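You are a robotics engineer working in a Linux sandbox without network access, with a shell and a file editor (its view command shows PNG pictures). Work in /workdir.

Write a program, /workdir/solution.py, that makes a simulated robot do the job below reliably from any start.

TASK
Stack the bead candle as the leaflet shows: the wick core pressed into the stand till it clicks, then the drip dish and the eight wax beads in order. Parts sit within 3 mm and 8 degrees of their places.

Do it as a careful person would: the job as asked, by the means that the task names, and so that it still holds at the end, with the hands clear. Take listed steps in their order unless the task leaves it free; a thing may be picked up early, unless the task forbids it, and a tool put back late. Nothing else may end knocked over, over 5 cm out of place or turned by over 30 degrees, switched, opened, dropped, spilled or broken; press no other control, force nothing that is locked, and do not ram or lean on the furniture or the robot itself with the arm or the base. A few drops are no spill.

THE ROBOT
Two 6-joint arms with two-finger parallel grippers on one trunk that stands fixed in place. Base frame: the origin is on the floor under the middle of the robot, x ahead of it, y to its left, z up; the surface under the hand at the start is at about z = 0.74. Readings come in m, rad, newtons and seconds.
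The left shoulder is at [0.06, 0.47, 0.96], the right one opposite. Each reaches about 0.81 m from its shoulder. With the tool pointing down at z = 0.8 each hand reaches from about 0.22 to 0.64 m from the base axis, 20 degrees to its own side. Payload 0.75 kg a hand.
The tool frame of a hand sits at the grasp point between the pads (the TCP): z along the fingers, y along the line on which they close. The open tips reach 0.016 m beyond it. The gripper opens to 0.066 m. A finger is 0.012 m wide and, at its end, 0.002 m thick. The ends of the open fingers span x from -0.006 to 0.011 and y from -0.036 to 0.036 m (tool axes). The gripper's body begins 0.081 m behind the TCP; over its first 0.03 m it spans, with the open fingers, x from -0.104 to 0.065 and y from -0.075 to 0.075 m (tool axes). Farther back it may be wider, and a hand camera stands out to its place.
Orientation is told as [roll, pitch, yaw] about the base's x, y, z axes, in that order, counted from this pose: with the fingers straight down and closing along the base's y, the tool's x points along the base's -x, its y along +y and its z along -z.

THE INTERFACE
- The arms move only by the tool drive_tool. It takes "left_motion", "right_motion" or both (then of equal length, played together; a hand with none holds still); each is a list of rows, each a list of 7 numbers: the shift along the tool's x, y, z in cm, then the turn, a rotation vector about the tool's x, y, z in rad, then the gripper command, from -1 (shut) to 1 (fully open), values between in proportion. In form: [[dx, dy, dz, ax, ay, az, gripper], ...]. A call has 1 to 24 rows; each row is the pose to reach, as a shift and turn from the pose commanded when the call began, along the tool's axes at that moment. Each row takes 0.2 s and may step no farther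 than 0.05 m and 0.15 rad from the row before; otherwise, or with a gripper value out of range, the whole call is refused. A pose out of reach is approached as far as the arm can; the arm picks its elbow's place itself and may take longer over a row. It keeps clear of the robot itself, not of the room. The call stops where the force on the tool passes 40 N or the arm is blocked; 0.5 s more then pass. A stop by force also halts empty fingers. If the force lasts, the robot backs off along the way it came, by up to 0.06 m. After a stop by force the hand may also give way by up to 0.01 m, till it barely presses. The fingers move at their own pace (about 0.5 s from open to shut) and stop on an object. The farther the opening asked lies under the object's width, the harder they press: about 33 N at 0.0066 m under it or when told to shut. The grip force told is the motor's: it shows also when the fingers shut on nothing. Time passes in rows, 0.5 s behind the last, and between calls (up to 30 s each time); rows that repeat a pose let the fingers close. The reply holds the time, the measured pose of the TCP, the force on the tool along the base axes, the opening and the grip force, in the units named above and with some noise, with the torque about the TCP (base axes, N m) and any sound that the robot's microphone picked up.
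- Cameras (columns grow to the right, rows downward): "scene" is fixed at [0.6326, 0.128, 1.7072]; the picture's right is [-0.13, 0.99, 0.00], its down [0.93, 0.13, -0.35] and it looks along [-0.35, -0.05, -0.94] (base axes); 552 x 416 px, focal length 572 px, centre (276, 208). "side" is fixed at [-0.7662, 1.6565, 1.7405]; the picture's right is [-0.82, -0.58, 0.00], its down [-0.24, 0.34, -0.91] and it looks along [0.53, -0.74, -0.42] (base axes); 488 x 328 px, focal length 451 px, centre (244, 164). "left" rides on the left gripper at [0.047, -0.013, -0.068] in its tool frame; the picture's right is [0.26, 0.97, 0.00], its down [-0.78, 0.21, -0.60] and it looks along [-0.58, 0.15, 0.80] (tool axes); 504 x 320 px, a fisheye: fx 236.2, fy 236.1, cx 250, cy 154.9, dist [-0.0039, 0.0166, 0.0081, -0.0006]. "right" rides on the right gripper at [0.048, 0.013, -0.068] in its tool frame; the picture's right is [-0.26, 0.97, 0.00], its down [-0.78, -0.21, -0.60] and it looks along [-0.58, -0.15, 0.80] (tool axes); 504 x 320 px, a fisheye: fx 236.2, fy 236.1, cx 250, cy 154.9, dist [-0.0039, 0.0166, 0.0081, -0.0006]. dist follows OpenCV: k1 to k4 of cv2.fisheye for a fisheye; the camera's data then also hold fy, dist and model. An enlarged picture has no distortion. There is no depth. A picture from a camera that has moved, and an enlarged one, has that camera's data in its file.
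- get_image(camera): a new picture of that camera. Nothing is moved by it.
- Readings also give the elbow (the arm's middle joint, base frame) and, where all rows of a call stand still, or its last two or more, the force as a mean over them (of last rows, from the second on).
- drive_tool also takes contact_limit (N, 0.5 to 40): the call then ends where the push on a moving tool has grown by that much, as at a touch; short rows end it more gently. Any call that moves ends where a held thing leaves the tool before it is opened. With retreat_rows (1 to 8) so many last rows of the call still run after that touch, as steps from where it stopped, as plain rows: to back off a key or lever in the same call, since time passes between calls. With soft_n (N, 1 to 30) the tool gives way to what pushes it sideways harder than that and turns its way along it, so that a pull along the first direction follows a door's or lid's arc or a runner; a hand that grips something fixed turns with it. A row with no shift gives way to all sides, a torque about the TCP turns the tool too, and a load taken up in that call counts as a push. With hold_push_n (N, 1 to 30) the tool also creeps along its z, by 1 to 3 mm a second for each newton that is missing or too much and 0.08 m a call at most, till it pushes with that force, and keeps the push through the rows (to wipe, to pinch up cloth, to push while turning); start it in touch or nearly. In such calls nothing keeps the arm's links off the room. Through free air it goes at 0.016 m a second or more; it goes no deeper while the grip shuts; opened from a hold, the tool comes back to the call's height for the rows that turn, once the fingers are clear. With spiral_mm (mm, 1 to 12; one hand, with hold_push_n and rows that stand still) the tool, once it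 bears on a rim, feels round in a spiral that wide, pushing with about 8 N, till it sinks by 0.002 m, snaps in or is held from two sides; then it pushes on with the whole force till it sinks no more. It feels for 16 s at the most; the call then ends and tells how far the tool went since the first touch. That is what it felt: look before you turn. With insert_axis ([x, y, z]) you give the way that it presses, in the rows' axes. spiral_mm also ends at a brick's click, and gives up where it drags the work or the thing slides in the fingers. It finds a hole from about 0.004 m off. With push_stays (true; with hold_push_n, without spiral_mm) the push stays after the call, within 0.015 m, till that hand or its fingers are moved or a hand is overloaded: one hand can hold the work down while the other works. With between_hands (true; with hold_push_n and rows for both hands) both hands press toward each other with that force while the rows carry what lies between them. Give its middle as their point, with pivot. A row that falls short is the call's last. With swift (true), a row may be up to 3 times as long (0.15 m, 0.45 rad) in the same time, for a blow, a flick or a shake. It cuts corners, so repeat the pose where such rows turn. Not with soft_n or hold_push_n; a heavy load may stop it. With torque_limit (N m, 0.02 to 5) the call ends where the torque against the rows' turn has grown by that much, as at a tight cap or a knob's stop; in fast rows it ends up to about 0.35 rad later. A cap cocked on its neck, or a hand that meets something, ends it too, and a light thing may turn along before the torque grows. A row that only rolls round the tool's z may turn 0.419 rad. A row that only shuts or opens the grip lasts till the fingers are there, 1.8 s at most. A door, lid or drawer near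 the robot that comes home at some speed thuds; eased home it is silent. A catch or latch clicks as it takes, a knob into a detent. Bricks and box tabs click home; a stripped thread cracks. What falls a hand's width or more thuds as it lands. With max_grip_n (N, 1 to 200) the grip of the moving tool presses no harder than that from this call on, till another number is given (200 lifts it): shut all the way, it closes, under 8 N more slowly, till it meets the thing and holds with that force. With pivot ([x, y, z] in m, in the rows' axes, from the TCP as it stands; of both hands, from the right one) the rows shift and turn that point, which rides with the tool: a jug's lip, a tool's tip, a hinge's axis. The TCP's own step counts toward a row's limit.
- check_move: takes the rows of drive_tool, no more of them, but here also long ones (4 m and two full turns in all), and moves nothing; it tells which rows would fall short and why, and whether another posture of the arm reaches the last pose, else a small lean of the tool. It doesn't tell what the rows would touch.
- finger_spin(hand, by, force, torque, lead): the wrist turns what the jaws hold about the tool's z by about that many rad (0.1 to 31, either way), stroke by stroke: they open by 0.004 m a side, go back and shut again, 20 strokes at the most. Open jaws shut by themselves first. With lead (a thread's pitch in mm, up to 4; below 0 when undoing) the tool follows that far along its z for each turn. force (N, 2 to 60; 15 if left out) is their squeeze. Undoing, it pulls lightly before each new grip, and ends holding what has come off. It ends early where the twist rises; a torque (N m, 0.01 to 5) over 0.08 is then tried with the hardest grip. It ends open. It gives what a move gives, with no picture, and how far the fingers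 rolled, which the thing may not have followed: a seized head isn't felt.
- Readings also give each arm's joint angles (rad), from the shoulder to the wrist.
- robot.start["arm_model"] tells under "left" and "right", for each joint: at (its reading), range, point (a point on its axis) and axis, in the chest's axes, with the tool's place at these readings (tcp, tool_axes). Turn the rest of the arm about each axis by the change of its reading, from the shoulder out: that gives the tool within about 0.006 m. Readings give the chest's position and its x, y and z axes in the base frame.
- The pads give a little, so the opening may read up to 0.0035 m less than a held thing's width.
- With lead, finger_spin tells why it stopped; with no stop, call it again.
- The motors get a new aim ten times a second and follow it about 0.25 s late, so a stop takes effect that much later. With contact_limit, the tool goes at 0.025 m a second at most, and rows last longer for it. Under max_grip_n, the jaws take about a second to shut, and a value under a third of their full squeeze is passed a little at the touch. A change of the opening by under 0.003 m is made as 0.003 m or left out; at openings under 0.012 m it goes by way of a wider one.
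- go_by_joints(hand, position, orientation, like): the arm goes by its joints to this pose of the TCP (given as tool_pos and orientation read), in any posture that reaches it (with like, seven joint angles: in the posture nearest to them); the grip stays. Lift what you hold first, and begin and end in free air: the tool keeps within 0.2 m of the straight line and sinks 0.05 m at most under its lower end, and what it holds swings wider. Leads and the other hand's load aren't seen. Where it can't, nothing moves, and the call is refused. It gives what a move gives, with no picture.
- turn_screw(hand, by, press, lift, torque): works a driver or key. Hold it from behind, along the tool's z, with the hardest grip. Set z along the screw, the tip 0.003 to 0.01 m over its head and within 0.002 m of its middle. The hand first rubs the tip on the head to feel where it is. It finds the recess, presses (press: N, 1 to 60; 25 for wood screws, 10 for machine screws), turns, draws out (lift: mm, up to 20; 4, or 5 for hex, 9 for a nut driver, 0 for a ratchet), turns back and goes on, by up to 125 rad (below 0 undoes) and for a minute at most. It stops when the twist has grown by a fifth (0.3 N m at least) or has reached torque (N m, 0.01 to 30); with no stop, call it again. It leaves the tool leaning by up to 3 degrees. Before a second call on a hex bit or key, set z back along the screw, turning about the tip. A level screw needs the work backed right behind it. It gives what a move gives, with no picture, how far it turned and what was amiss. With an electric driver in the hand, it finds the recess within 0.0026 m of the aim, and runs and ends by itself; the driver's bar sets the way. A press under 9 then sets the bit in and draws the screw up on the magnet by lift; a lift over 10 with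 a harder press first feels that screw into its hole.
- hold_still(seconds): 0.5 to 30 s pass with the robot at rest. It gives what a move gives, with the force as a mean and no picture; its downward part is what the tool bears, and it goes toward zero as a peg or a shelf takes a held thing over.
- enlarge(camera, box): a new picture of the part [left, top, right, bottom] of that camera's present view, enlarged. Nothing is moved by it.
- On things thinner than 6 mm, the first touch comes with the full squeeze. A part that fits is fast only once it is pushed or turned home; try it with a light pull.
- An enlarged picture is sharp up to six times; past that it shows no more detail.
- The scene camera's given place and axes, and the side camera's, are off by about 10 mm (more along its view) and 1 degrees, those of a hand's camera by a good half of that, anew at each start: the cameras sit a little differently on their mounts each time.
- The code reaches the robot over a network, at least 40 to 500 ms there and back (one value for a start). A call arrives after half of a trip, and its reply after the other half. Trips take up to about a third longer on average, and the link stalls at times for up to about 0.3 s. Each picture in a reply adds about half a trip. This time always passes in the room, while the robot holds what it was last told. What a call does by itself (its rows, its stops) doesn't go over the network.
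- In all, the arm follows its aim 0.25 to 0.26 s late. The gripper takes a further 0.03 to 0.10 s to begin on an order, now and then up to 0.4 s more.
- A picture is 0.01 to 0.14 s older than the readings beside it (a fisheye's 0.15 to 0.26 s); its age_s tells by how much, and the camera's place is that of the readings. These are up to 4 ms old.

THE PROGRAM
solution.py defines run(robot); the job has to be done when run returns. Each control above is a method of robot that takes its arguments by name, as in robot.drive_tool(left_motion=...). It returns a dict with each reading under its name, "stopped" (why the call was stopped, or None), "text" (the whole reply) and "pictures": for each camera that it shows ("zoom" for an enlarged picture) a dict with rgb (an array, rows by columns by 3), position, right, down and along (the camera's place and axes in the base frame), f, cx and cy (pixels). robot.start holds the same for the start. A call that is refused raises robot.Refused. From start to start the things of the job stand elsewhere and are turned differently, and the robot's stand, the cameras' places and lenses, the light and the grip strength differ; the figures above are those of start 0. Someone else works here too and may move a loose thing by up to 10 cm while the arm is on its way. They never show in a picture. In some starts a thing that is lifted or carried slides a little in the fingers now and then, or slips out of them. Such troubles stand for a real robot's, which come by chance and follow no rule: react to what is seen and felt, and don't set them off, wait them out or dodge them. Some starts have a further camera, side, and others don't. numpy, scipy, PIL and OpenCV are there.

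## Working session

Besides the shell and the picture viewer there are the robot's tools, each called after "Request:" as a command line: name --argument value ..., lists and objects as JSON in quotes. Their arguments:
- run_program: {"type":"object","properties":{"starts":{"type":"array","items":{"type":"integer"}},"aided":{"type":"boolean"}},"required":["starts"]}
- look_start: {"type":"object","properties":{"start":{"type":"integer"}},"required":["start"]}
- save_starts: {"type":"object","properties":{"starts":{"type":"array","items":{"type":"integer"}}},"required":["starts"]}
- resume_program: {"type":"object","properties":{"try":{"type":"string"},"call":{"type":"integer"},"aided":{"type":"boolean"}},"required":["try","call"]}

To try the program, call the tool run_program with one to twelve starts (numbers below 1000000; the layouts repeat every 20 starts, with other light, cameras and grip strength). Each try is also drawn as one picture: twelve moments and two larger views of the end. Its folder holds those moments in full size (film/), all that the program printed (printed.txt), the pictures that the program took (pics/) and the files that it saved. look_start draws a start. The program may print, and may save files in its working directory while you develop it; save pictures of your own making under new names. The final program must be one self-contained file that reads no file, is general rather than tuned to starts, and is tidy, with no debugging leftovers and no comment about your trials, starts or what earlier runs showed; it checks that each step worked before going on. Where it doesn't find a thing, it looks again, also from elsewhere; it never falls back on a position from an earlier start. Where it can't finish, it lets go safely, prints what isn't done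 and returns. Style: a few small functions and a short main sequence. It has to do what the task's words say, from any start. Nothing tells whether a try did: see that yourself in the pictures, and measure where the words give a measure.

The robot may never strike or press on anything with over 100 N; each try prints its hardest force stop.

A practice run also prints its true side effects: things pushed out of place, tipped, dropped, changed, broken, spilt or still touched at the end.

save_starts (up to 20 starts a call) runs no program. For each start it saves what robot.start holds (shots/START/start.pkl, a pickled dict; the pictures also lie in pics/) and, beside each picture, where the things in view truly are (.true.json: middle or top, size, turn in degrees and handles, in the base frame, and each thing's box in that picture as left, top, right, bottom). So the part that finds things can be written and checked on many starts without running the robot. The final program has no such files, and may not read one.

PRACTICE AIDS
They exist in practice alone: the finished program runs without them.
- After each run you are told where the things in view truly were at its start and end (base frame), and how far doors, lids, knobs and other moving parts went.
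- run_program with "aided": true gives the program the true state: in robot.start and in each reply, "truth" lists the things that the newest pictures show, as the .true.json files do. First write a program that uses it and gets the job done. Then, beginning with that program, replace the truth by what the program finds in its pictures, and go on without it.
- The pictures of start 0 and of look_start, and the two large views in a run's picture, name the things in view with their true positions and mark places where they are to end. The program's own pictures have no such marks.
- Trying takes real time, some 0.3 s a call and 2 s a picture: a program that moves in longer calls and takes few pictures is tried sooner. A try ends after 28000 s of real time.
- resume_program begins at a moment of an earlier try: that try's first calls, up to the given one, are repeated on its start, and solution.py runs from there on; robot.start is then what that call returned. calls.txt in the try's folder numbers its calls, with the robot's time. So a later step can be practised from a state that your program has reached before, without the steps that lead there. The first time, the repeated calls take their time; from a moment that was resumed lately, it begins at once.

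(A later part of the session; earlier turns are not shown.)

```bash
cd /workdir && sed -n 560,1115p solution.py
```

```text
    def aim(self, place, held=None):
        """The pose that stands the held part upright at place."""
        held = held or self.held
        axes = attitude(self.bearing(place), 30 * DEG)
        axes = swing(axes @ held.axis, UP) @ axes
        return self.in_plane(Pose(place - axes @ held.place, axes), place)

    # ---- moving

    def send(self, command, pace=0.035, **options):
        """Take the arm's command to new polar values, drawn in to what it can reach."""
        command = Polar(*command)
        while self.stretch(command) > 0.996 and command.radius > 0.3:
            command = command._replace(radius=command.radius - MM)
        while self.wrist_angles(command)[1] > 120 * DEG and command.lean < 0:
            command = command._replace(lean=command.lean + DEG)
        sketch = [self.wrist_at(polar).carry(TCP) for polar in np.linspace(self.command, command, 11)]
        length = 10 * np.linalg.norm(np.diff(sketch, axis=0), axis=1).max()
        angle = abs(np.subtract(command, self.command))[[0, 3, 4, 5]].sum()
        way = np.linspace(self.command, command, int(max(length / pace, angle / 0.12)) + 2)
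        tools = [self.wrist_at(polar).along(TCP[2]) for polar in way]
        for first in range(1, len(tools), 24):
            steps = [tools[first - 1].inverse() @ tool for tool in tools[first:first + 24]]
            rows = [[*(100 * step.place), *turn_vector(step.axes), 2 * self.opening / WIDE - 1] for step in steps]
            self.order(self.robot.drive_tool, **{f"{self.name}_motion": np.array(rows).tolist()}, **options)
        self.command = command

    def order(self, control, **arguments):
        """Use one of the robot's controls and take in its reply."""
        try:
            reply = self.reply = control(**arguments)
        except self.robot.Refused as refusal:
            raise Trouble(refusal) from None
        self.clicked |= "snap" in reply["text"] or "click" in reply["text"]
        if reply["stopped"] or "out of reach" in reply["text"]:
            self.command, self.parked = self.measured, False
            raise Trouble(reply["stopped"] or f"the {self.name} arm fell short")

    def move(self, goal, pace=0.033):
        """Go to the goal through free air, to within about a centimetre. The arm sags, the more so when it rises."""
        self.parked = False
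        polar = self.target(goal)
        sag = polar.radius * (0.035 if polar.height > self.measured.height - 0.02 else 0.015)
        self.send(np.add(polar, [0, 2 * MM, sag, 0, 0, 0]), pace)

    def nudge(self, goal, low=-np.inf, high=np.inf):
        """Command the goal plus what the hand now lags behind its command, kept between low and high."""
        lag = np.clip(np.subtract(self.command, self.measured), low, high) * [1, 1, 1, 1, 0, 0]
        self.send(self.target(goal) + lag, 4 * MM)

    def glide(self, goal, stride=6 * MM, within=1.2 * MM, steer=0.015):
        """Go along the vertical through the goal in short strides, steering by no more than steer.

        Gives False where the hand comes to bear on something first.
        """
        way = np.sign(goal.place[2] - self.pose.place[2] - 4 * MM)
        lag, room = np.subtract(self.command, self.measured), np.array([2 * steer, steer, 1, 1, 1, 1])
        free, drag = self.command, max(self.reading("contact_force")[2], 1.5)
        progress, settling = stride, 0
        for _ in range(int(abs(goal.place[2] - self.pose.place[2]) / stride) + 16):
            here = self.pose.place
            left = way * (goal.place[2] - here[2])
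            if left < 1.5 * MM:
                left, settling = 0, settling + 1
                if level_distance(goal.place, here) < within or settling > 4:
                    return True
            elif progress < MM:
                left = max(left, 4 * MM)
            self.nudge(goal.at_height(here[2] + way * min(left, stride)), lag - room, lag + room)
            progress, push = way * (self.pose.place[2] - here[2]), self.reading("contact_force")[2]
            if progress > 2.5 * MM and push < drag + 2:
                free, drag = self.command, max(drag, push)
            elif (progress < MM and push > drag + 4) or push > 20:
                self.send(free)
                return False
        return False

    def push(self, goal, force):
        """Push down along the vertical through the goal till it clicks or the force is reached, then ease off."""
        lag, back = np.subtract(self.command, self.measured), unit((self.shoulder - goal.place) * [1, 1, 0])
        for _ in range(24):
            felt = self.reading("contact_force")[2]
            if self.clicked or felt > force or self.pose.place[2] < goal.place[2] - 8 * MM:
                break
            yielding = 0.1 * MM * felt * back
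            self.nudge(goal.at_height(self.pose.place[2] - 5 * MM).shifted(yielding))
        self.send(self.measured._replace(tilt=0) + lag * [1, 1, 0.5, 0.5, 0, 1])

    def rise(self, height=CRUISE):
        if self.pose.place[2] < height - 0.015:
            now = self.measured
            self.send(self.command._replace(height=now.height + height - self.pose.place[2] + 0.035 * now.radius))

    def travel(self, goal):
        """Go to the goal over the top of everything on the table. A tilt is changed only with the wrist well bent."""
        self.rise()
        polar = self.target(goal)
        if abs(polar.tilt - self.command.tilt) > 2 * DEG and max(polar.lean, self.command.lean) > 25 * DEG:
            self.send(self.command._replace(height=CRUISE + TIPS[2] + 0.01, lean=0, tilt=0))
        if goal.place[2] < CRUISE - 0.005:
            self.move(self.pose_at(polar._replace(height=polar.height + CRUISE - goal.place[2])))
        self.move(goal)

    def park(self):
        """Go out of the scene camera's way. The last stretch is by the joints, which unwinds the wrist."""
        for _ in range(0 if self.parked else 3):
            with suppress(Trouble):
                self.rise(CRUISE + 0.03)
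                self.send(PARK, pace=0.045)
            with suppress(Trouble):
                self.order(self.robot.go_by_joints, hand=self.name, position=self.wrist_at(PARK).carry(TCP).tolist(),
                           orientation=[0, -PARK.lean, 0], like=[0, -0.4, 0, 2, 0, 1.3, 0])
                self.command, self.parked = PARK, True
                return

    def grip(self, opening, force=200):
        self.opening = opening
        self.send(self.command, max_grip_n=force)

    def is_holding(self):
        return self.held and self.reading("gripper_width") > self.opening + 4 * MM

    # ---- seeing

    def viewpoint(self):
        self.send(self.command)
        self.eye = self.pose @ self.mount
        return self.eye

    def stand_off(self, place, short, lean):
        """Go to cruising height, so far short of place."""
        bearing = self.bearing(place)
        radius = np.clip(level_distance(place, self.shoulder) - short, 0.17, 0.55)
        self.travel(self.pose_at(Polar(bearing, radius - TIPS[2] * np.sin(lean), CRUISE + TIPS[2] * np.cos(lean), lean, 0, 0)))

    def overlook(self, name, seen):
        """Look from above for a thing that the scene camera has seen, and round about; gives its pose or None."""
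        self.opening = WIDE
        self.stand_off(seen.place + self.offset, 0.12, 0.0)
        self.find_fingers()
        return self.find_near(name, seen.shifted(self.offset)) or self.find(name, self.chart())

    def find_fingers(self):
        """Learn how the camera sits on the hand, from where it sees the open fingers."""
        if not self.fingers_found:
            fingers = Fingers(float(self.reading("gripper_width")))
            view = self.enlarge(self.pose.carry(fingers.points), 0.012)
            match, pose = fit(view, fingers, [self.pose], 0.02, 1e4)
            if match > 0.55:
                self.mount, self.fingers_found = pose.inverse() @ view.camera, True

    def calibrate(self, seen):
        """Learn the wrist's errors from views of the level stand, and the offset from the scene camera."""
        stand = self.overlook("stand", seen)
        if not stand:
            raise Trouble(f"the {self.name} hand does not see the stand")
        sightings = []

        def misfit(errors):
            self.errors = errors
            return np.hstack([(self.pose_at(polar) @ pose).axis[:2] for polar, pose in sightings] + [0.08 * errors])

        for short, lean in ((0.12, 0.0), (0.21, 38 * DEG)):
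            self.stand_off(stand.place, short, lean)
            self.find_fingers()
            stand = self.see("stand", STAND, stand, 0.03, 1e3)
            sightings.append((self.measured, self.pose.inverse() @ stand))
            self.errors = least_squares(misfit, self.errors).x
            stand = self.pose @ sightings[-1][1]
        self.offset = stand.place - seen.place

    def see(self, name, shape, guess, slack, stiffness=100.0):
        turns = TILTS if name in ORDER else SWAYS if name == "fallen core" else ()
        pose = self.look(shape, guess, slack, stiffness, turns) or self.look(shape, guess, 2 * slack, stiffness, turns)
        if not pose:
            raise Trouble(f"the {self.name} hand lost sight of the {name}")
        return pose

    def see_held(self, name):
        """Check that the part is still in the fingers, and learn how it sits there."""
        if not self.is_holding():
            raise Trouble(f"the {name} is not in the fingers")
        shape, stiffness = (SHAPES[name], 100.0) if name in ORDER else (CORE_FOOT, 1e5)
        pose = self.see(name, shape, self.pose @ self.held, 0.01, stiffness)
        self.held = self.pose.inverse() @ pose


# ---------------------------------------------------------------- the table, and how to take things off it

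SOCKET, POST = 16 * MM, 34 * MM  # heights in the stand: of the seated core's foot, and of the post
DECK = (0.168, 0.875)  # front and top of the plate that the arms stand on
# Leans of the fingers against a part's axis, and what they cost. Past the first four, it has to be taken anew.
BEAD_LEANS = {30: 0.0, 22: 0.3, 38: 0.3, 45: 1.0, 10: 0.0, -5: 0.5, -20: 1.0, 58: 0.5, 70: 1.0}
CORE_LEANS = {47: 0.0, 40: 0.3, 58: 0.5, 67: 1.0, 90: 1.0, -90: 1.0}
# Boxes round the hand in mm, from the fingertips: camera, rail, bracket and wrist.
BOXES = [((30, -32, -100), (62, 32, -75)), ((-28, -78, -125), (28, 78, -97)),
         ((-120, -25, -150), (-30, 25, -100)), ((-45, -45, -250), (45, 45, -125))]
BODY = np.vstack([np.stack(np.meshgrid(*np.linspace(low, high, 7).T), -1).reshape(-1, 3) for low, high in BOXES]) * MM
FOREARM = np.array(list(product([40], (-25, 0, 25), range(-200, 1, 20)))) * MM  # its underside, from the wrist

Grasp = namedtuple("Grasp", "cost lean spin")


def seat_height(name):
    """The height of a part's foot over that of the core, in the finished candle. The first bead lies in the dish."""
    below = ORDER[:ORDER.index(name)]
    return POST - SOCKET + sum(2.7 * MM if other == "dish" else SHAPES[other].height for other in below)


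def opening_for(name):
    return min(2 * SHAPES[name].radius + 0.022, WIDE)


def in_hand(name, lean):
    """The pose of a part in the hand's frame, when the fingers lean by that much against its axis."""
    height = max(SHAPES[name].widest_at, 7 * MM) if name in ORDER else 38 * MM
    return Pose(height * UP, attitude(0, lean * DEG)).along(4 * MM).inverse()


def lean_of(held):
    return np.arctan2(*-held.axis[::2]) / DEG


def grasp_poses(hand, name, part, lean, spins):
    tilt = swing(UP, part.axis) if angle_between(UP, part.axis) > 6 * DEG else np.eye(3)
    upright = hand.aim(part.place, in_hand(name, lean))
    return [upright.turned(tilt @ turn(spin * UP), part.place) for spin in spins]


class Table:
    """What the scene camera shows of the things on the table."""

    def __init__(self, robot):
        self.scene = Camera(robot, "scene")
        self.hands = [Hand(robot, "left"), Hand(robot, "right")]
        self.undone = ["core", *ORDER]

    def survey(self):
        for hand in self.hands:
            hand.park()
        self.chart = self.scene.chart()
        self.places = {name: guess.place for name in ORDER if name in self.undone for guess in self.chart.guesses(name)[:1]}
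        self.stand = self.locate("stand")[1].at_height(TABLE).place

    def locate(self, *names):
        """The name and pose of the first of these things that is found. The hands seek what the scene camera misses."""
        for name in names:
            if pose := self.scene.find(name, self.chart):
                return name, pose
        for name, across, hand in product(names, (0.45, 0.0, 0.9), self.hands):
            pose = hand.overlook(name, Pose(np.array([0.42, across * hand.shoulder[1], TABLE]), np.eye(3)))
            hand.park()
            if pose:
                return name, pose.shifted(-hand.offset)
        self.scene.mistaken.clear()
        raise Trouble(f"the {names[0]} is nowhere to be seen")

    def stand_for(self, hand):
        """The pose in which the hand will find the stand."""
        return Pose(self.stand + hand.offset, np.eye(3))

    def can_deliver(self, hand, name, held):
        """Whether the hand, holding the part like this, can put it in its place."""
        (least, most), height = ((17, 52), CORE_LENGTH + 0.05) if name in ORDER else ((30, 75), 0.03)
        polar = hand.polar_for(hand.aim(self.stand_for(hand).along(SOCKET + height).place, held))
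        return least < lean_of(held) < most and hand.stretch(polar) < (0.992 if hand.held else 0.975)

    def crowding(self, hand, name, pose):
        """What it costs for the open hand at pose to come near other things, the boards or the robot's deck."""
        fingers = [(x * wide, y * (opening_for(name) / 2 + out), z) for x in (-1, 1) for y in (-1, 1)
                   for wide, out, z in np.linspace((5, 2, 0), (20, 38, -80), 7) * MM]
        wrist = pose.carry(-TIPS)
        points = np.vstack([pose.carry(np.vstack([BODY, fingers])), Pose(wrist, hand.forearm(wrist)).carry(FOREARM)])
        heights = points[:, 2] - hand.offset[2] - TABLE
        columns = [(self.stand, 0.055, 0.012, 1), (self.stand, 0.015, POST, 1)]
        if name in ORDER:
            columns += [(self.stand, 0.03, SOCKET + seat_height(name), 5), (self.stand, 0.012, 0.172, 10)]
        columns += [(place, SHAPES[other].radius, SHAPES[other].height + 0.012, 1)
                    for other, place in self.places.items() if other != name]
        gaps = [(np.maximum(level_distance(points, place + hand.offset) - radius, heights - top), weight)
                for place, radius, top, weight in columns]
        gaps += [(heights[:len(BODY)] - 0.009, 1), ((points[:, ::2] - DECK).max(1), 3)]
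        return sum(3 * weight * max(1 - gap.min() / 0.012, 0) ** 2 for gap, weight in gaps)

    def grasp_cost(self, hand, name, part, pose):
        polar, closing = hand.polar_for(pose), pose.axes[:, 1]
        if hand.stretch(polar) > 0.985 or abs(polar.roll) > 2.75 or polar.radius < 0.12:
            return np.inf
        cost = hand.stretch(polar) ** 8 + 0.5 * abs(polar.roll) + (closing[2] / 0.18) ** 2
        if abs(polar.tilt) > 1.5 * DEG:
            twist, bend, roll = hand.wrist_angles(polar)
            if abs(twist) > 2.4 or abs(roll) > 2.75 or bend < 14 * DEG:
                return np.inf
            cost += 0.2 + (bend < 20 * DEG)
        if SHAPES[name].lobes == 6:
            cost += 1 + np.cos(6 * np.arctan2(*(closing @ part.axes)[1::-1]))
        return cost + self.crowding(hand, name, pose)

    def best_grasp(self, hand, name, part, spins=np.arange(-176, 180, 8) * DEG):
        grasps = []
        for lean, cost in (BEAD_LEANS if name in ORDER else CORE_LEANS).items():
            cost += 3 * (not self.can_deliver(hand, name, in_hand(name, lean))) + 0.5 * hand.tried.count((name, lean)) ** 2
            grasps += [Grasp(cost + self.grasp_cost(hand, name, part, pose), lean, spin)
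                       for spin, pose in zip(spins, grasp_poses(hand, name, part, lean, spins))]
        return min(grasps)

    def roughness(self, name):
        """For each cell of the table, how much the picture changes within the part's reach. Other parts count too."""
        tints = cv2.GaussianBlur(self.chart.lay(self.chart.tints, 0), (0, 0), 2) @ [1, 1, -1]
        rough = cv2.morphologyEx(tints, cv2.MORPH_GRADIENT, np.uint8(ring(0, SHAPES[name].radius + 0.018) > 0))
        for other, place in [("stand", self.stand), *self.places.items()]:
            rough += (other != name) * (level_distance(GRID, place) < SHAPES[name].radius + SHAPES[other].radius + 0.02)
        return rough

    def resting_pose(self, hand, name):
        """The pose in which the hand lays its part on a free place, from where either hand can take it well."""
        shape, rough, lean = SHAPES[name], self.roughness(name), lean_of(hand.held)
        lean, rolls = (np.clip(lean, -15, 50), [0]) if name in ORDER else (max(abs(lean) - 90, -25), np.arange(-2, 3) * 1.2)
        spots, plans = GRID[::8, ::8].reshape(-1, 3), [(30, None)]
        for spot, roll in product(spots[(abs(spots - self.stand) < [0.08, 0.45, 1]).all(1)], rolls):
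            pose = Pose(spot, attitude(hand.bearing(spot) + roll, lean * DEG))
            pose = hand.in_plane(pose.shifted(-pose.axes @ hand.held.carry(shape.middle)), spot)
            pose = pose.shifted((TABLE - shape.lowest(pose @ hand.held)) * UP)
            part = pose @ hand.held
            cells = (part.carry(np.outer(np.linspace(0, shape.height, 8), UP)) - GRID[0, 0]) / CELL
            roughness = sample(rough, cells[None, :, 1::-1]).max()
            if roughness < (0.2 if name in ORDER else 0.5):
                part = Pose(spot, np.eye(3)) if name in ORDER else lying(spot, np.arctan2(*part.axis[1::-1]))
                pose = pose.shifted(hand.offset)
                cost = 10 * roughness + (level_distance(spot, self.stand) / 0.33) ** 4
                plans.append((cost + self.grasp_cost(hand, name, part, pose) + 2 * self.plain_cost(name, part), pose))
        return min(plans, key=lambda plan: plan[0])[1]

    def plain_cost(self, name, part):
        """The cost of the best grasp with level fingers on a part that stands upright or lies."""
        heading = np.arctan2(*part.axis[1::-1])
        return min(self.best_grasp(hand, name, part.shifted(hand.offset),
                                   [0 if name in ORDER else heading - hand.bearing(part.place)]) for hand in self.hands).cost


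# ---------------------------------------------------------------- the steps of the job

def let_go(hand, opening=WIDE):
    """Open the fingers and draw them back."""
    hand.held = None
    hand.grip(opening)
    hand.move(hand.pose.along(-0.05), pace=0.012)


def reach_round(table, hand, name, part):
    """Bring the open fingers round a part, by sight; gives its pose."""
    shape, hand.opening = SHAPES[name], opening_for(name)
    clear, stiffness = (shape.height, 100.0) if name in ORDER else (0.012, 1e4 if name == "core" else 1e3)

    def grasp():
        return Pose(grasp_poses(hand, name, part, lean, [spin])[0].place, planned.axes)

    for _ in range(3):
        cost, lean, spin = table.best_grasp(hand, name, part)
        if cost > 40:
            raise Trouble(f"the {hand.name} hand cannot get at the {name}")
        planned, = grasp_poses(hand, name, part, lean, [spin])
        hand.travel(planned.along(-8 * MM - shape.height / 4).shifted((clear + 0.018) * UP))
        before, part = part, hand.see(name, shape, part, 0.02, stiffness)
        if angle_between(before.axis, part.axis) < 8 * DEG and level_distance(before.place, part.place) < 0.02:
            break
    hand.tried.append((name, lean))
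    hand.glide(grasp().shifted((clear + 4 * MM) * UP), stride=8 * MM, within=2 * MM)
    part = hand.see(name, shape, part, 8 * MM, stiffness)
    for allowed in (3.5 * MM, 9 * MM):
        hand.glide(grasp(), within=2 * MM)
        part = hand.see(name, shape, part, 8 * MM, stiffness)
        if level_distance(grasp().place, hand.pose.place) < 4 * MM:
            if np.linalg.norm(grasp().place - hand.pose.place) < allowed:
                return part
            hand.grip(2 * shape.radius + 8 * MM)  # narrower fingers get further down
    raise Trouble(f"the fingers did not get round the {name}")


def pick(table, *names):
    """Pick up a part, which may go by several names, with the hand that suits it best; gives that hand."""
    likeliest, seen = table.locate(*names)
    hand = min(table.hands, key=lambda hand: table.best_grasp(hand, likeliest, seen.shifted(hand.offset)))
    for name in sorted(names, key=lambda name: name != likeliest):
        if part := hand.overlook(name, seen):
            break
    else:
        table.scene.mistaken.append((likeliest, seen.place))
        raise Trouble(f"the {likeliest} is not where it was")
    part = reach_round(table, hand, name, part)
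    held = hand.pose.inverse() @ part
    hand.held, hand.taken_at = held.shifted([0, -held.place[1], 0]), hand.pose
    hand.grip(*((1.2 * SHAPES[name].radius, 20) if name in ORDER else (0, 200)))
    hand.glide(hand.pose.shifted(0.03 * UP), stride=0.012, within=0.01, steer=5 * MM)
    hand.see_held(name)
    return hand


def set_down(table, hand, name):
    """Lay the held part on a free place, or else where it was taken."""
    pose = table.resting_pose(hand, name if name in ORDER else "fallen core") or hand.taken_at
    hand.travel(pose.shifted(0.04 * UP))
    hand.glide(pose.shifted(-0.01 * UP), within=0.01, steer=5 * MM)
    let_go(hand, opening_for(name))


def free_hand(table, hand, name):
    """After a trouble, set down what the hand still holds and open it."""
    with suppress(Trouble):
        hand.order(hand.robot.hold_still, seconds=1.5)
        if hand.is_holding():
            hand.park()
            set_down(table, hand, name)
    with suppress(Trouble):
        if hand.held:
            let_go(hand)


def insert_core(table, hand):
    """Bring the core's foot over the stand's hole and push it in lightly; gives the stand's pose."""
    stand = table.stand_for(hand)
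    upright = angle_between((hand.pose @ hand.held).axis, UP) < 10 * DEG
    go = hand.move if upright and abs(hand.command.tilt) < DEG else hand.travel
    go(hand.aim(stand.place + 0.07 * UP + 0.06 * unit((hand.shoulder - stand.place) * [1, 1, 0])))
    stand = hand.see("stand", SHAPES["stand"], stand, 0.1, 1e5)
    for _ in range(10):
        if level_distance(hand.pose.carry(hand.held.place), stand.place) > 0.015:
            hand.move(hand.aim(stand.place + (POST + 0.025) * UP))
        hand.glide(hand.aim(stand.place + (POST + 8 * MM) * UP))
        hand.see_held("core")
        stand = hand.look(STAND, stand, 0.012, 1e6) or hand.see("stand", SHAPES["stand"], stand, 0.11, 1e6)
        if level_distance(hand.pose.carry(hand.held.place), stand.place) < 2 * MM:
            with suppress(Trouble):
                hand.push(hand.aim(stand.place + POST * UP - 4 * MM * UP), 14)
            if hand.pose.carry(hand.held.place)[2] < stand.place[2] + POST - 8 * MM or not hand.is_holding():
                return stand
    raise Trouble("the core missed its hole")


def press_core(hand, stand):
    """Let the core drop into the hole and right itself, take it anew and press it home."""
    grasp = hand.aim(stand.place + SOCKET * UP, in_hand("core", lean_of(hand.held)))
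    for _ in range(5):
        with suppress(Trouble):
            hand.grip(0.025)
            hand.glide(grasp)
            hand.grip(0)
            if hand.is_holding():
                hand.push(hand.pose, 32)
        if hand.clicked or not hand.is_holding():
            break
    let_go(hand)
    if not hand.clicked:
        raise Trouble("the core did not click")


def seat_core(table, name):
    """One go at the core; True once it has clicked into the stand."""
    for hand in table.hands:
        if hand.clicked:
            return True
        if not hand.offset.any():
            hand.calibrate(Pose(table.stand, np.eye(3)))
            hand.park()
    hand = pick(table, "core", "fallen core")
    if table.can_deliver(hand, name, hand.held):
        press_core(hand, insert_core(table, hand))
        return True
    set_down(table, hand, name)
    return False


def is_seated(hand, name, core):
    """Whether the hand sees the part in its place on the core."""
    seat = core.along(seat_height(name))
    part = hand.look(SHAPES[name], seat, 0.012, 1e3)
    return part is not None and np.linalg.norm(part.place - seat.place) < 6 * MM


def inspect(table, hand, name):
    """Go and see whether a part that was lost from sight has come to lie in its place."""
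    stand = table.stand_for(hand)
    hand.stand_off(stand.place, 0.07, 0.0)
    stand = hand.see("stand", SHAPES["stand"], stand, 0.03, 1e5)
    seated = is_seated(hand, name, stand.along(SOCKET))
    hand.park()
    return seated


def thread(table, hand, name):
    """Lower the held part over the wick and down the core, as far as the palm leaves room; True if it is then seated."""
    shape, core = SHAPES[name], table.stand_for(hand).along(SOCKET)

    def over(height):
        return hand.aim(core.along(CORE_LENGTH).place + height * UP)

    eye = hand.held.inverse().carry(hand.mount.place)
    hover = eye[2] * shape.radius / (np.hypot(*eye[:2]) - shape.radius)  # any lower, and the part hides the wick
    hand.travel(over(max(0.05, hover + 0.012)))
    hand.see_held(name)
    core = hand.see("wick", CORE_TIP, core, 0.025, 1e6)
    for _ in range(4):
        hand.glide(over(hover + 6 * MM))
        if hand.pose.place[2] > over(hover).place[2]:
            hand.see_held(name)
            core = hand.see("wick", CORE_TIP, core, 8 * MM, 1e6)
            if level_distance(over(0).place, hand.pose.place) < 1.8 * MM:
                break
    hand.offset = core.along(CORE_LENGTH).place - (CORE_LENGTH + SOCKET) * UP - table.stand
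    if not hand.glide(over(-0.012), within=0.01):
        raise Trouble(f"the {name} missed the wick")
    depth = min(CORE_LENGTH - seat_height(name) - 3 * MM, 0.095 / abs(hand.held.axis[2]), 0.118)
    with suppress(Trouble):
        hand.glide(over(-depth), stride=0.012, within=0.01, steer=2 * MM)
    if hand.pose.place[2] > over(-0.016).place[2]:
        raise Trouble(f"the {name} caught on the core's tip")
    let_go(hand)
    return is_seated(hand, name, core)


def stack(table, name):
    """One go at a part; True if it is on the core afterwards."""
    if any(name in dict(hand.tried) and inspect(table, hand, name) for hand in table.hands):
        return True
    hand = pick(table, name)
    if table.can_deliver(hand, name, hand.held):
        return thread(table, hand, name)
    set_down(table, hand, name)
    return False


def persist(table, step, name):
    """Survey the table and try the step, anew after each trouble; True once it is done."""
    for _ in range(8):
        try:
            table.survey()
            if step(table, name):
                return True
        except Trouble as trouble:
            print(f"Trouble: {trouble}")
            for hand in table.hands:
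                if hand.held:
                    free_hand(table, hand, name)
    return False


def run(robot):
    table = Table(robot)
    for name in list(table.undone):
        if not persist(table, seat_core if name == "core" else stack, name):
            print("Not done: " + ", ".join(table.undone))
            break
        table.undone.remove(name)
    for hand in table.hands:
        hand.park()
```

```bash
cd /workdir && python3 - <<'E'
import glob,os
from PIL import Image, ImageDraw
tiles=[]
for d in sorted(glob.glob('runs/027_start*')+glob.glob('runs/028_start*')):
    p=sorted(glob.glob(d+'/pics/*_zoom.png'),key=lambda s:int(os.path.basename(s).split('_')[0]))[-1]
    im=Image.open(p).convert('RGB'); im.thumbnail((300,300))
    t=Image.new('RGB',(300,300)); t.paste(im,(0,0)); ImageDraw.Draw(t).text((4,4),d[-4:],fill=(255,0,0))
    tiles.append(t)
W=Image.new('RGB',(1500,1200))
for i,t in enumerate(tiles): W.paste(t,((i%5)*300,(i//5)*300))
W.save('/tmp/ends.png')
E
```

```text
(no output)
```

View /tmp/ends.png

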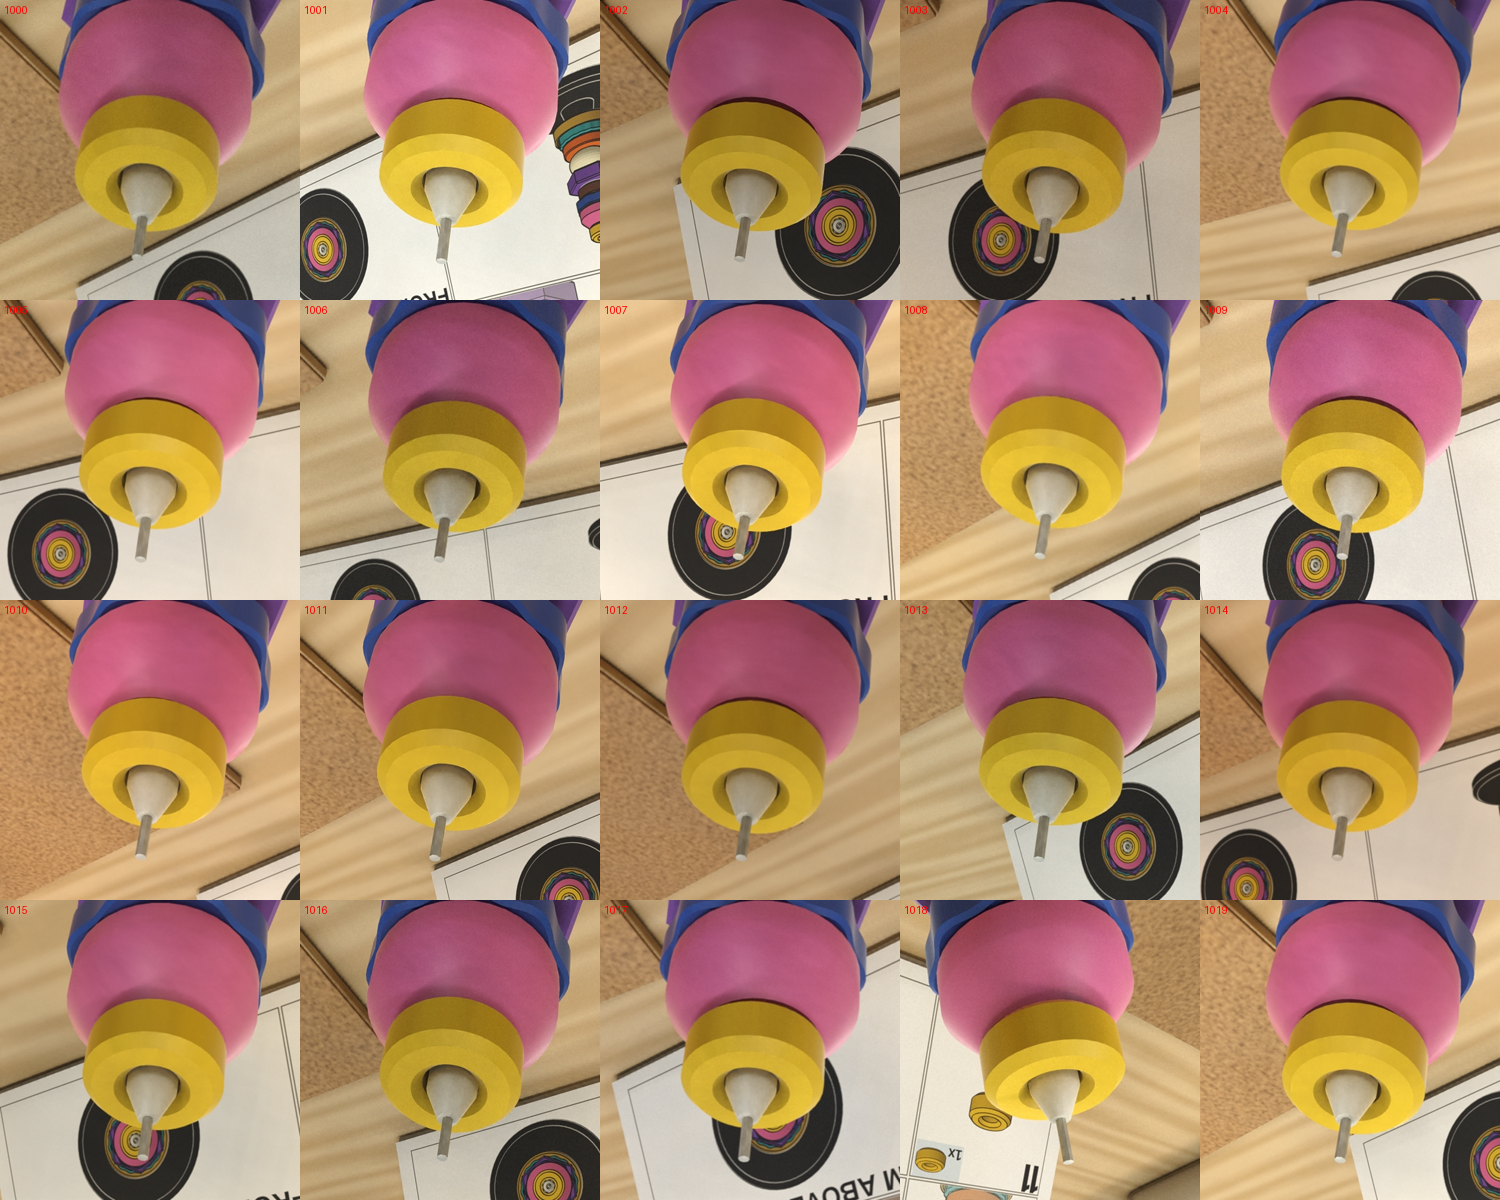

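View /workdir/runs/028_start1010/film.png

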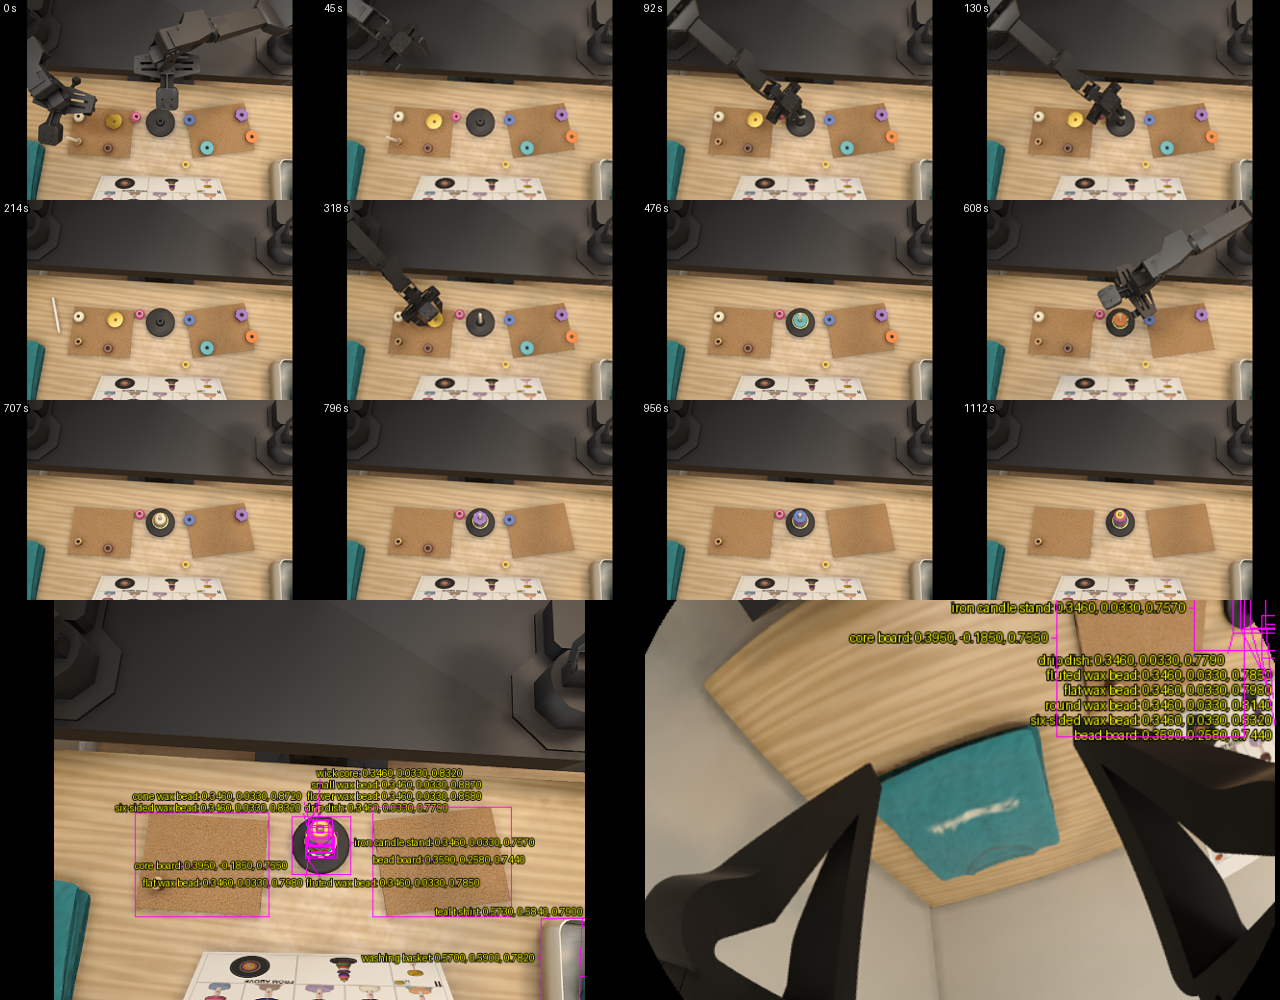

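View /workdir/runs/028_start1011/film.png

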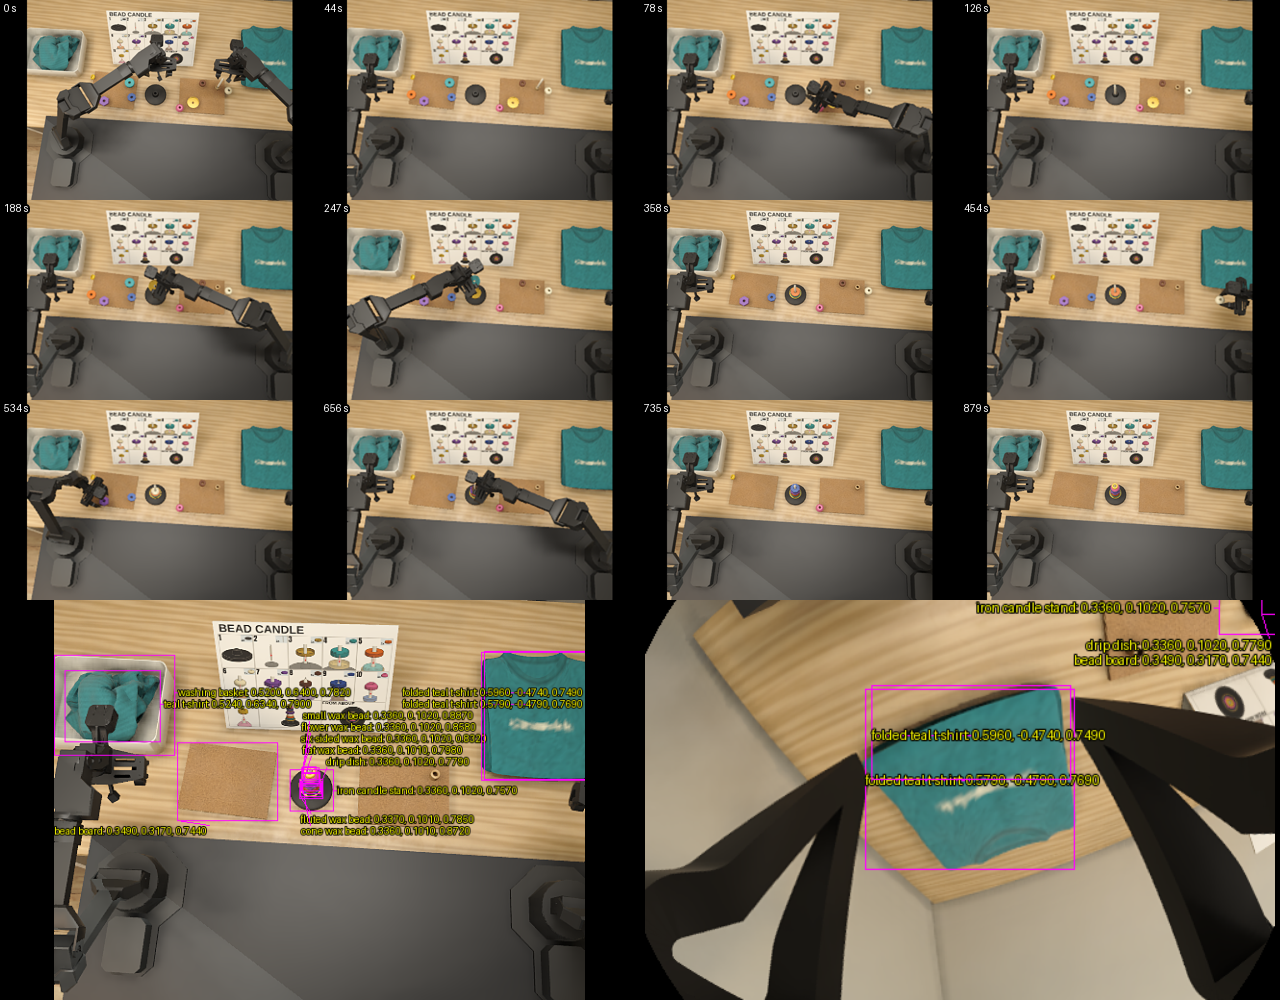

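```bash
cd /workdir && grep -n hold_still runs/028_start1010/calls.txt runs/028_start1011/calls.txt runs/028_start1018/calls.txt runs/028_start1019/calls.txt; ls runs/028_start1010/pics | grep png | sort -n | tr '\n' ' '; echo; ls runs/028_start1011/pics | grep png | sort -n | tr '\n' ' '
```

```text
runs/028_start1010/calls.txt:148:148 171.7 s hold_still
runs/028_start1010/calls.txt:406:406 512.6 s hold_still
runs/028_start1011/calls.txt:346:346 398.4 s hold_still
runs/028_start1018/calls.txt:727:727 796.6 s hold_still
000_left.png 000_right.png 000_scene.png 000_side.png 006_scene.png 007_zoom.png 011_zoom.png 013_zoom.png 016_zoom.png 021_zoom.png 029_zoom.png 031_zoom.png 034_zoom.png 038_zoom.png 043_zoom.png 047_zoom.png 052_zoom.png 063_zoom.png 069_zoom.png 076_zoom.png 080_zoom.png 088_zoom.png 090_zoom.png 097_zoom.png 100_zoom.png 107_zoom.png 109_zoom.png 116_zoom.png 118_zoom.png 125_zoom.png 127_zoom.png 134_zoom.png 136_zoom.png 143_zoom.png 145_zoom.png 152_zoom.png 154_zoom.png 161_zoom.png 163_zoom.png 170_zoom.png 172_zoom.png 195_scene.png 196_zoom.png 197_zoom.png 198_zoom.png 199_zoom.png 200_zoom.png 201_zoom.png 204_zoom.png 209_zoom.png 218_zoom.png 224_zoom.png 231_zoom.png 237_zoom.png 246_zoom.png 248_zoom.png 272_scene.png 273_zoom.png 274_zoom.png 277_zoom.png 281_zoom.png 288_zoom.png 293_zoom.png 300_zoom.png 305_zoom.png 307_zoom.png 316_zoom.png 318_zoom.png 345_zoom.png 349_scene.png 350_zoom.png 351_zoom.png 354_zoom.png 358_zoom.png 363_zoom.png 371_zoom.png 378_zoom.png 382_zoom.png 384_zoom.png 392_zoom.png 394_zoom.png 415_zoom.png 419_scene.png 420_zoom.png 421_zoom.png 424_zoom.png 428_zoom.png 433_zoom.png 438_zoom.png 445_zoom.png 453_scene.png 454_zoom.png 457_zoom.png 459_zoom.png 463_zoom.png 466_zoom.png 470_zoom.png 476_zoom.png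 481_zoom.png 487_zoom.png 491_zoom.png 493_zoom.png 501_zoom.png 503_zoom.png 523_zoom.png 528_scene.png 529_zoom.png 530_zoom.png 533_zoom.png 537_zoom.png 545_zoom.png 552_zoom.png 559_zoom.png 563_zoom.png 565_zoom.png 571_zoom.png 573_zoom.png 581_zoom.png 583_zoom.png 603_zoom.png 607_scene.png 608_zoom.png 609_zoom.png 612_zoom.png 616_zoom.png 622_zoom.png 628_zoom.png 635_zoom.png 640_zoom.png 642_zoom.png 649_zoom.png 651_zoom.png 669_zoom.png 673_scene.png 674_zoom.png 675_zoom.png 678_zoom.png 682_zoom.png 689_zoom.png 694_zoom.png 702_zoom.png 706_zoom.png 709_zoom.png 718_zoom.png 720_zoom.png 735_zoom.png 739_scene.png 740_zoom.png 741_zoom.png 744_zoom.png 748_zoom.png 753_zoom.png 758_zoom.png 765_zoom.png 769_zoom.png 771_zoom.png 781_zoom.png 783_zoom.png 798_zoom.png 802_scene.png 803_zoom.png 804_zoom.png 807_zoom.png 811_zoom.png 819_zoom.png 828_zoom.png 835_zoom.png 839_zoom.png 841_zoom.png 853_zoom.png 855_zoom.png 869_zoom.png 873_scene.png 874_zoom.png 875_zoom.png 878_zoom.png 882_zoom.png 889_zoom.png 893_zoom.png 900_zoom.png 904_zoom.png 906_zoom.png 915_zoom.png 917_zoom.png 929_zoom.png 
000_left.png 000_right.png 000_scene.png 000_side.png 006_scene.png 007_zoom.png 010_zoom.png 013_zoom.png 016_zoom.png 020_zoom.png 028_zoom.png 030_zoom.png 033_zoom.png 038_zoom.png 043_zoom.png 046_zoom.png 051_zoom.png 061_zoom.png 067_zoom.png 074_zoom.png 078_zoom.png 088_zoom.png 091_zoom.png 096_zoom.png 099_zoom.png 131_scene.png 132_zoom.png 133_zoom.png 136_zoom.png 141_zoom.png 149_zoom.png 154_zoom.png 162_zoom.png 167_zoom.png 169_zoom.png 177_zoom.png 179_zoom.png 209_zoom.png 214_scene.png 215_zoom.png 216_zoom.png 219_zoom.png 223_zoom.png 229_zoom.png 235_zoom.png 242_zoom.png 246_zoom.png 248_zoom.png 256_zoom.png 258_zoom.png 280_zoom.png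 284_scene.png 285_zoom.png 286_zoom.png 289_zoom.png 293_zoom.png 300_zoom.png 304_zoom.png 310_zoom.png 316_zoom.png 318_zoom.png 324_zoom.png 326_zoom.png 348_zoom.png 352_scene.png 353_zoom.png 354_zoom.png 357_zoom.png 362_zoom.png 370_zoom.png 376_zoom.png 382_zoom.png 392_scene.png 393_zoom.png 396_zoom.png 398_zoom.png 402_zoom.png 405_zoom.png 410_zoom.png 416_zoom.png 423_zoom.png 429_zoom.png 435_zoom.png 437_zoom.png 447_zoom.png 449_zoom.png 472_zoom.png 477_scene.png 478_zoom.png 479_zoom.png 482_zoom.png 487_zoom.png 493_zoom.png 499_zoom.png 505_zoom.png 511_zoom.png 513_zoom.png 521_zoom.png 523_zoom.png 541_zoom.png 545_scene.png 546_zoom.png 547_zoom.png 550_zoom.png 554_zoom.png 560_zoom.png 566_zoom.png 574_zoom.png 578_zoom.png 580_zoom.png 589_zoom.png 591_zoom.png 610_zoom.png 614_scene.png 615_zoom.png 616_zoom.png 619_zoom.png 623_zoom.png 628_zoom.png 633_zoom.png 639_zoom.png 643_zoom.png 646_zoom.png 654_zoom.png 656_zoom.png 671_zoom.png 675_scene.png 676_zoom.png 677_zoom.png 680_zoom.png 684_zoom.png 690_zoom.png 696_zoom.png 703_zoom.png 709_zoom.png 711_zoom.png 715_zoom.png 717_zoom.png 734_zoom.png 738_scene.png 739_zoom.png 740_zoom.png 743_zoom.png 747_zoom.png 753_zoom.png 758_zoom.png 765_zoom.png 771_zoom.png 774_zoom.png 783_zoom.png 785_zoom.png 795_zoom.png 
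```

```bash
cd /workdir && python3 - <<'E'
from PIL import Image, ImageDraw
L=[('1010',n) for n in '076_zoom 080_zoom 088_zoom 090_zoom 097_zoom 100_zoom 109_zoom 118_zoom 145_zoom 172_zoom 307_zoom 318_zoom 445_zoom 453_scene 457_zoom 470_zoom'.split()]+[('1011',n) for n in '382_zoom 392_scene 402_zoom 410_zoom'.split()]
W=Image.new('RGB',(1600,1280))
for i,(s,n) in enumerate(L):
    im=Image.open(f'runs/028_start{s}/pics/{n}.png').convert('RGB'); im.thumbnail((320,320))
    ImageDraw.Draw(im).text((4,4),s+' '+n,fill=(255,0,0)); W.paste(im,((i%5)*320,(i//5)*320))
W.save('/tmp/tr.png')
E
sed -n 60,150p runs/028_start1010/calls.txt | tr '\n' ';'
```

```text
60 81.1 s drive_tool;61 82.7 s drive_tool;62 83.7 s drive_tool;63 84.0 s enlarge;64 86.9 s drive_tool;65 87.8 s drive_tool;66 88.1 s enlarge;67 89.5 s drive_tool;68 90.7 s drive_tool;69 91.9 s drive_tool;70 93.0 s drive_tool;71 94.0 s drive_tool;72 95.0 s drive_tool;73 95.3 s enlarge;74 96.5 s drive_tool;75 96.8 s enlarge;76 98.5 s drive_tool;77 99.7 s drive_tool;78 100.8 s drive_tool;79 101.9 s drive_tool;80 102.9 s drive_tool;81 103.2 s enlarge;82 104.4 s drive_tool;83 104.7 s enlarge;84 106.4 s drive_tool;85 107.7 s drive_tool;86 109.0 s drive_tool;87 110.0 s drive_tool;88 111.0 s drive_tool;89 111.3 s enlarge;90 112.5 s drive_tool;91 112.8 s enlarge;92 114.6 s drive_tool;93 115.7 s drive_tool;94 116.9 s drive_tool;95 118.0 s drive_tool;96 119.0 s drive_tool;97 119.2 s enlarge;98 120.5 s drive_tool;99 120.7 s enlarge;100 122.6 s drive_tool;101 123.7 s drive_tool;102 124.9 s drive_tool;103 125.9 s drive_tool;104 126.9 s drive_tool;105 127.1 s enlarge;106 128.4 s drive_tool;107 128.6 s enlarge;108 130.4 s drive_tool;109 131.6 s drive_tool;110 132.8 s drive_tool;111 134.1 s drive_tool;112 135.1 s drive_tool;113 135.3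 s enlarge;114 136.6 s drive_tool;115 136.9 s enlarge;116 138.7 s drive_tool;117 139.9 s drive_tool;118 141.2 s drive_tool;119 142.2 s drive_tool;120 143.2 s drive_tool;121 143.4 s enlarge;122 144.6 s drive_tool;123 144.9 s enlarge;124 146.7 s drive_tool;125 147.8 s drive_tool;126 149.0 s drive_tool;127 150.2 s drive_tool;128 151.2 s drive_tool;129 151.5 s enlarge;130 152.7 s drive_tool;131 153.0 s enlarge;132 154.9 s drive_tool;133 156.1 s drive_tool;134 157.3 s drive_tool;135 158.2 s drive_tool;136 159.2 s drive_tool;137 159.5 s enlarge;138 160.7 s drive_tool;139 161.0 s enlarge;140 162.8 s drive_tool;141 163.9 s drive_tool;142 165.1 s drive_tool;143 166.3 s drive_tool;144 167.2 s drive_tool;145 167.5 s enlarge;146 168.8 s drive_tool;147 169.0 s enlarge;148 171.7 s hold_still;149 173.4 s drive_tool;150 177.4 s drive_tool;
```

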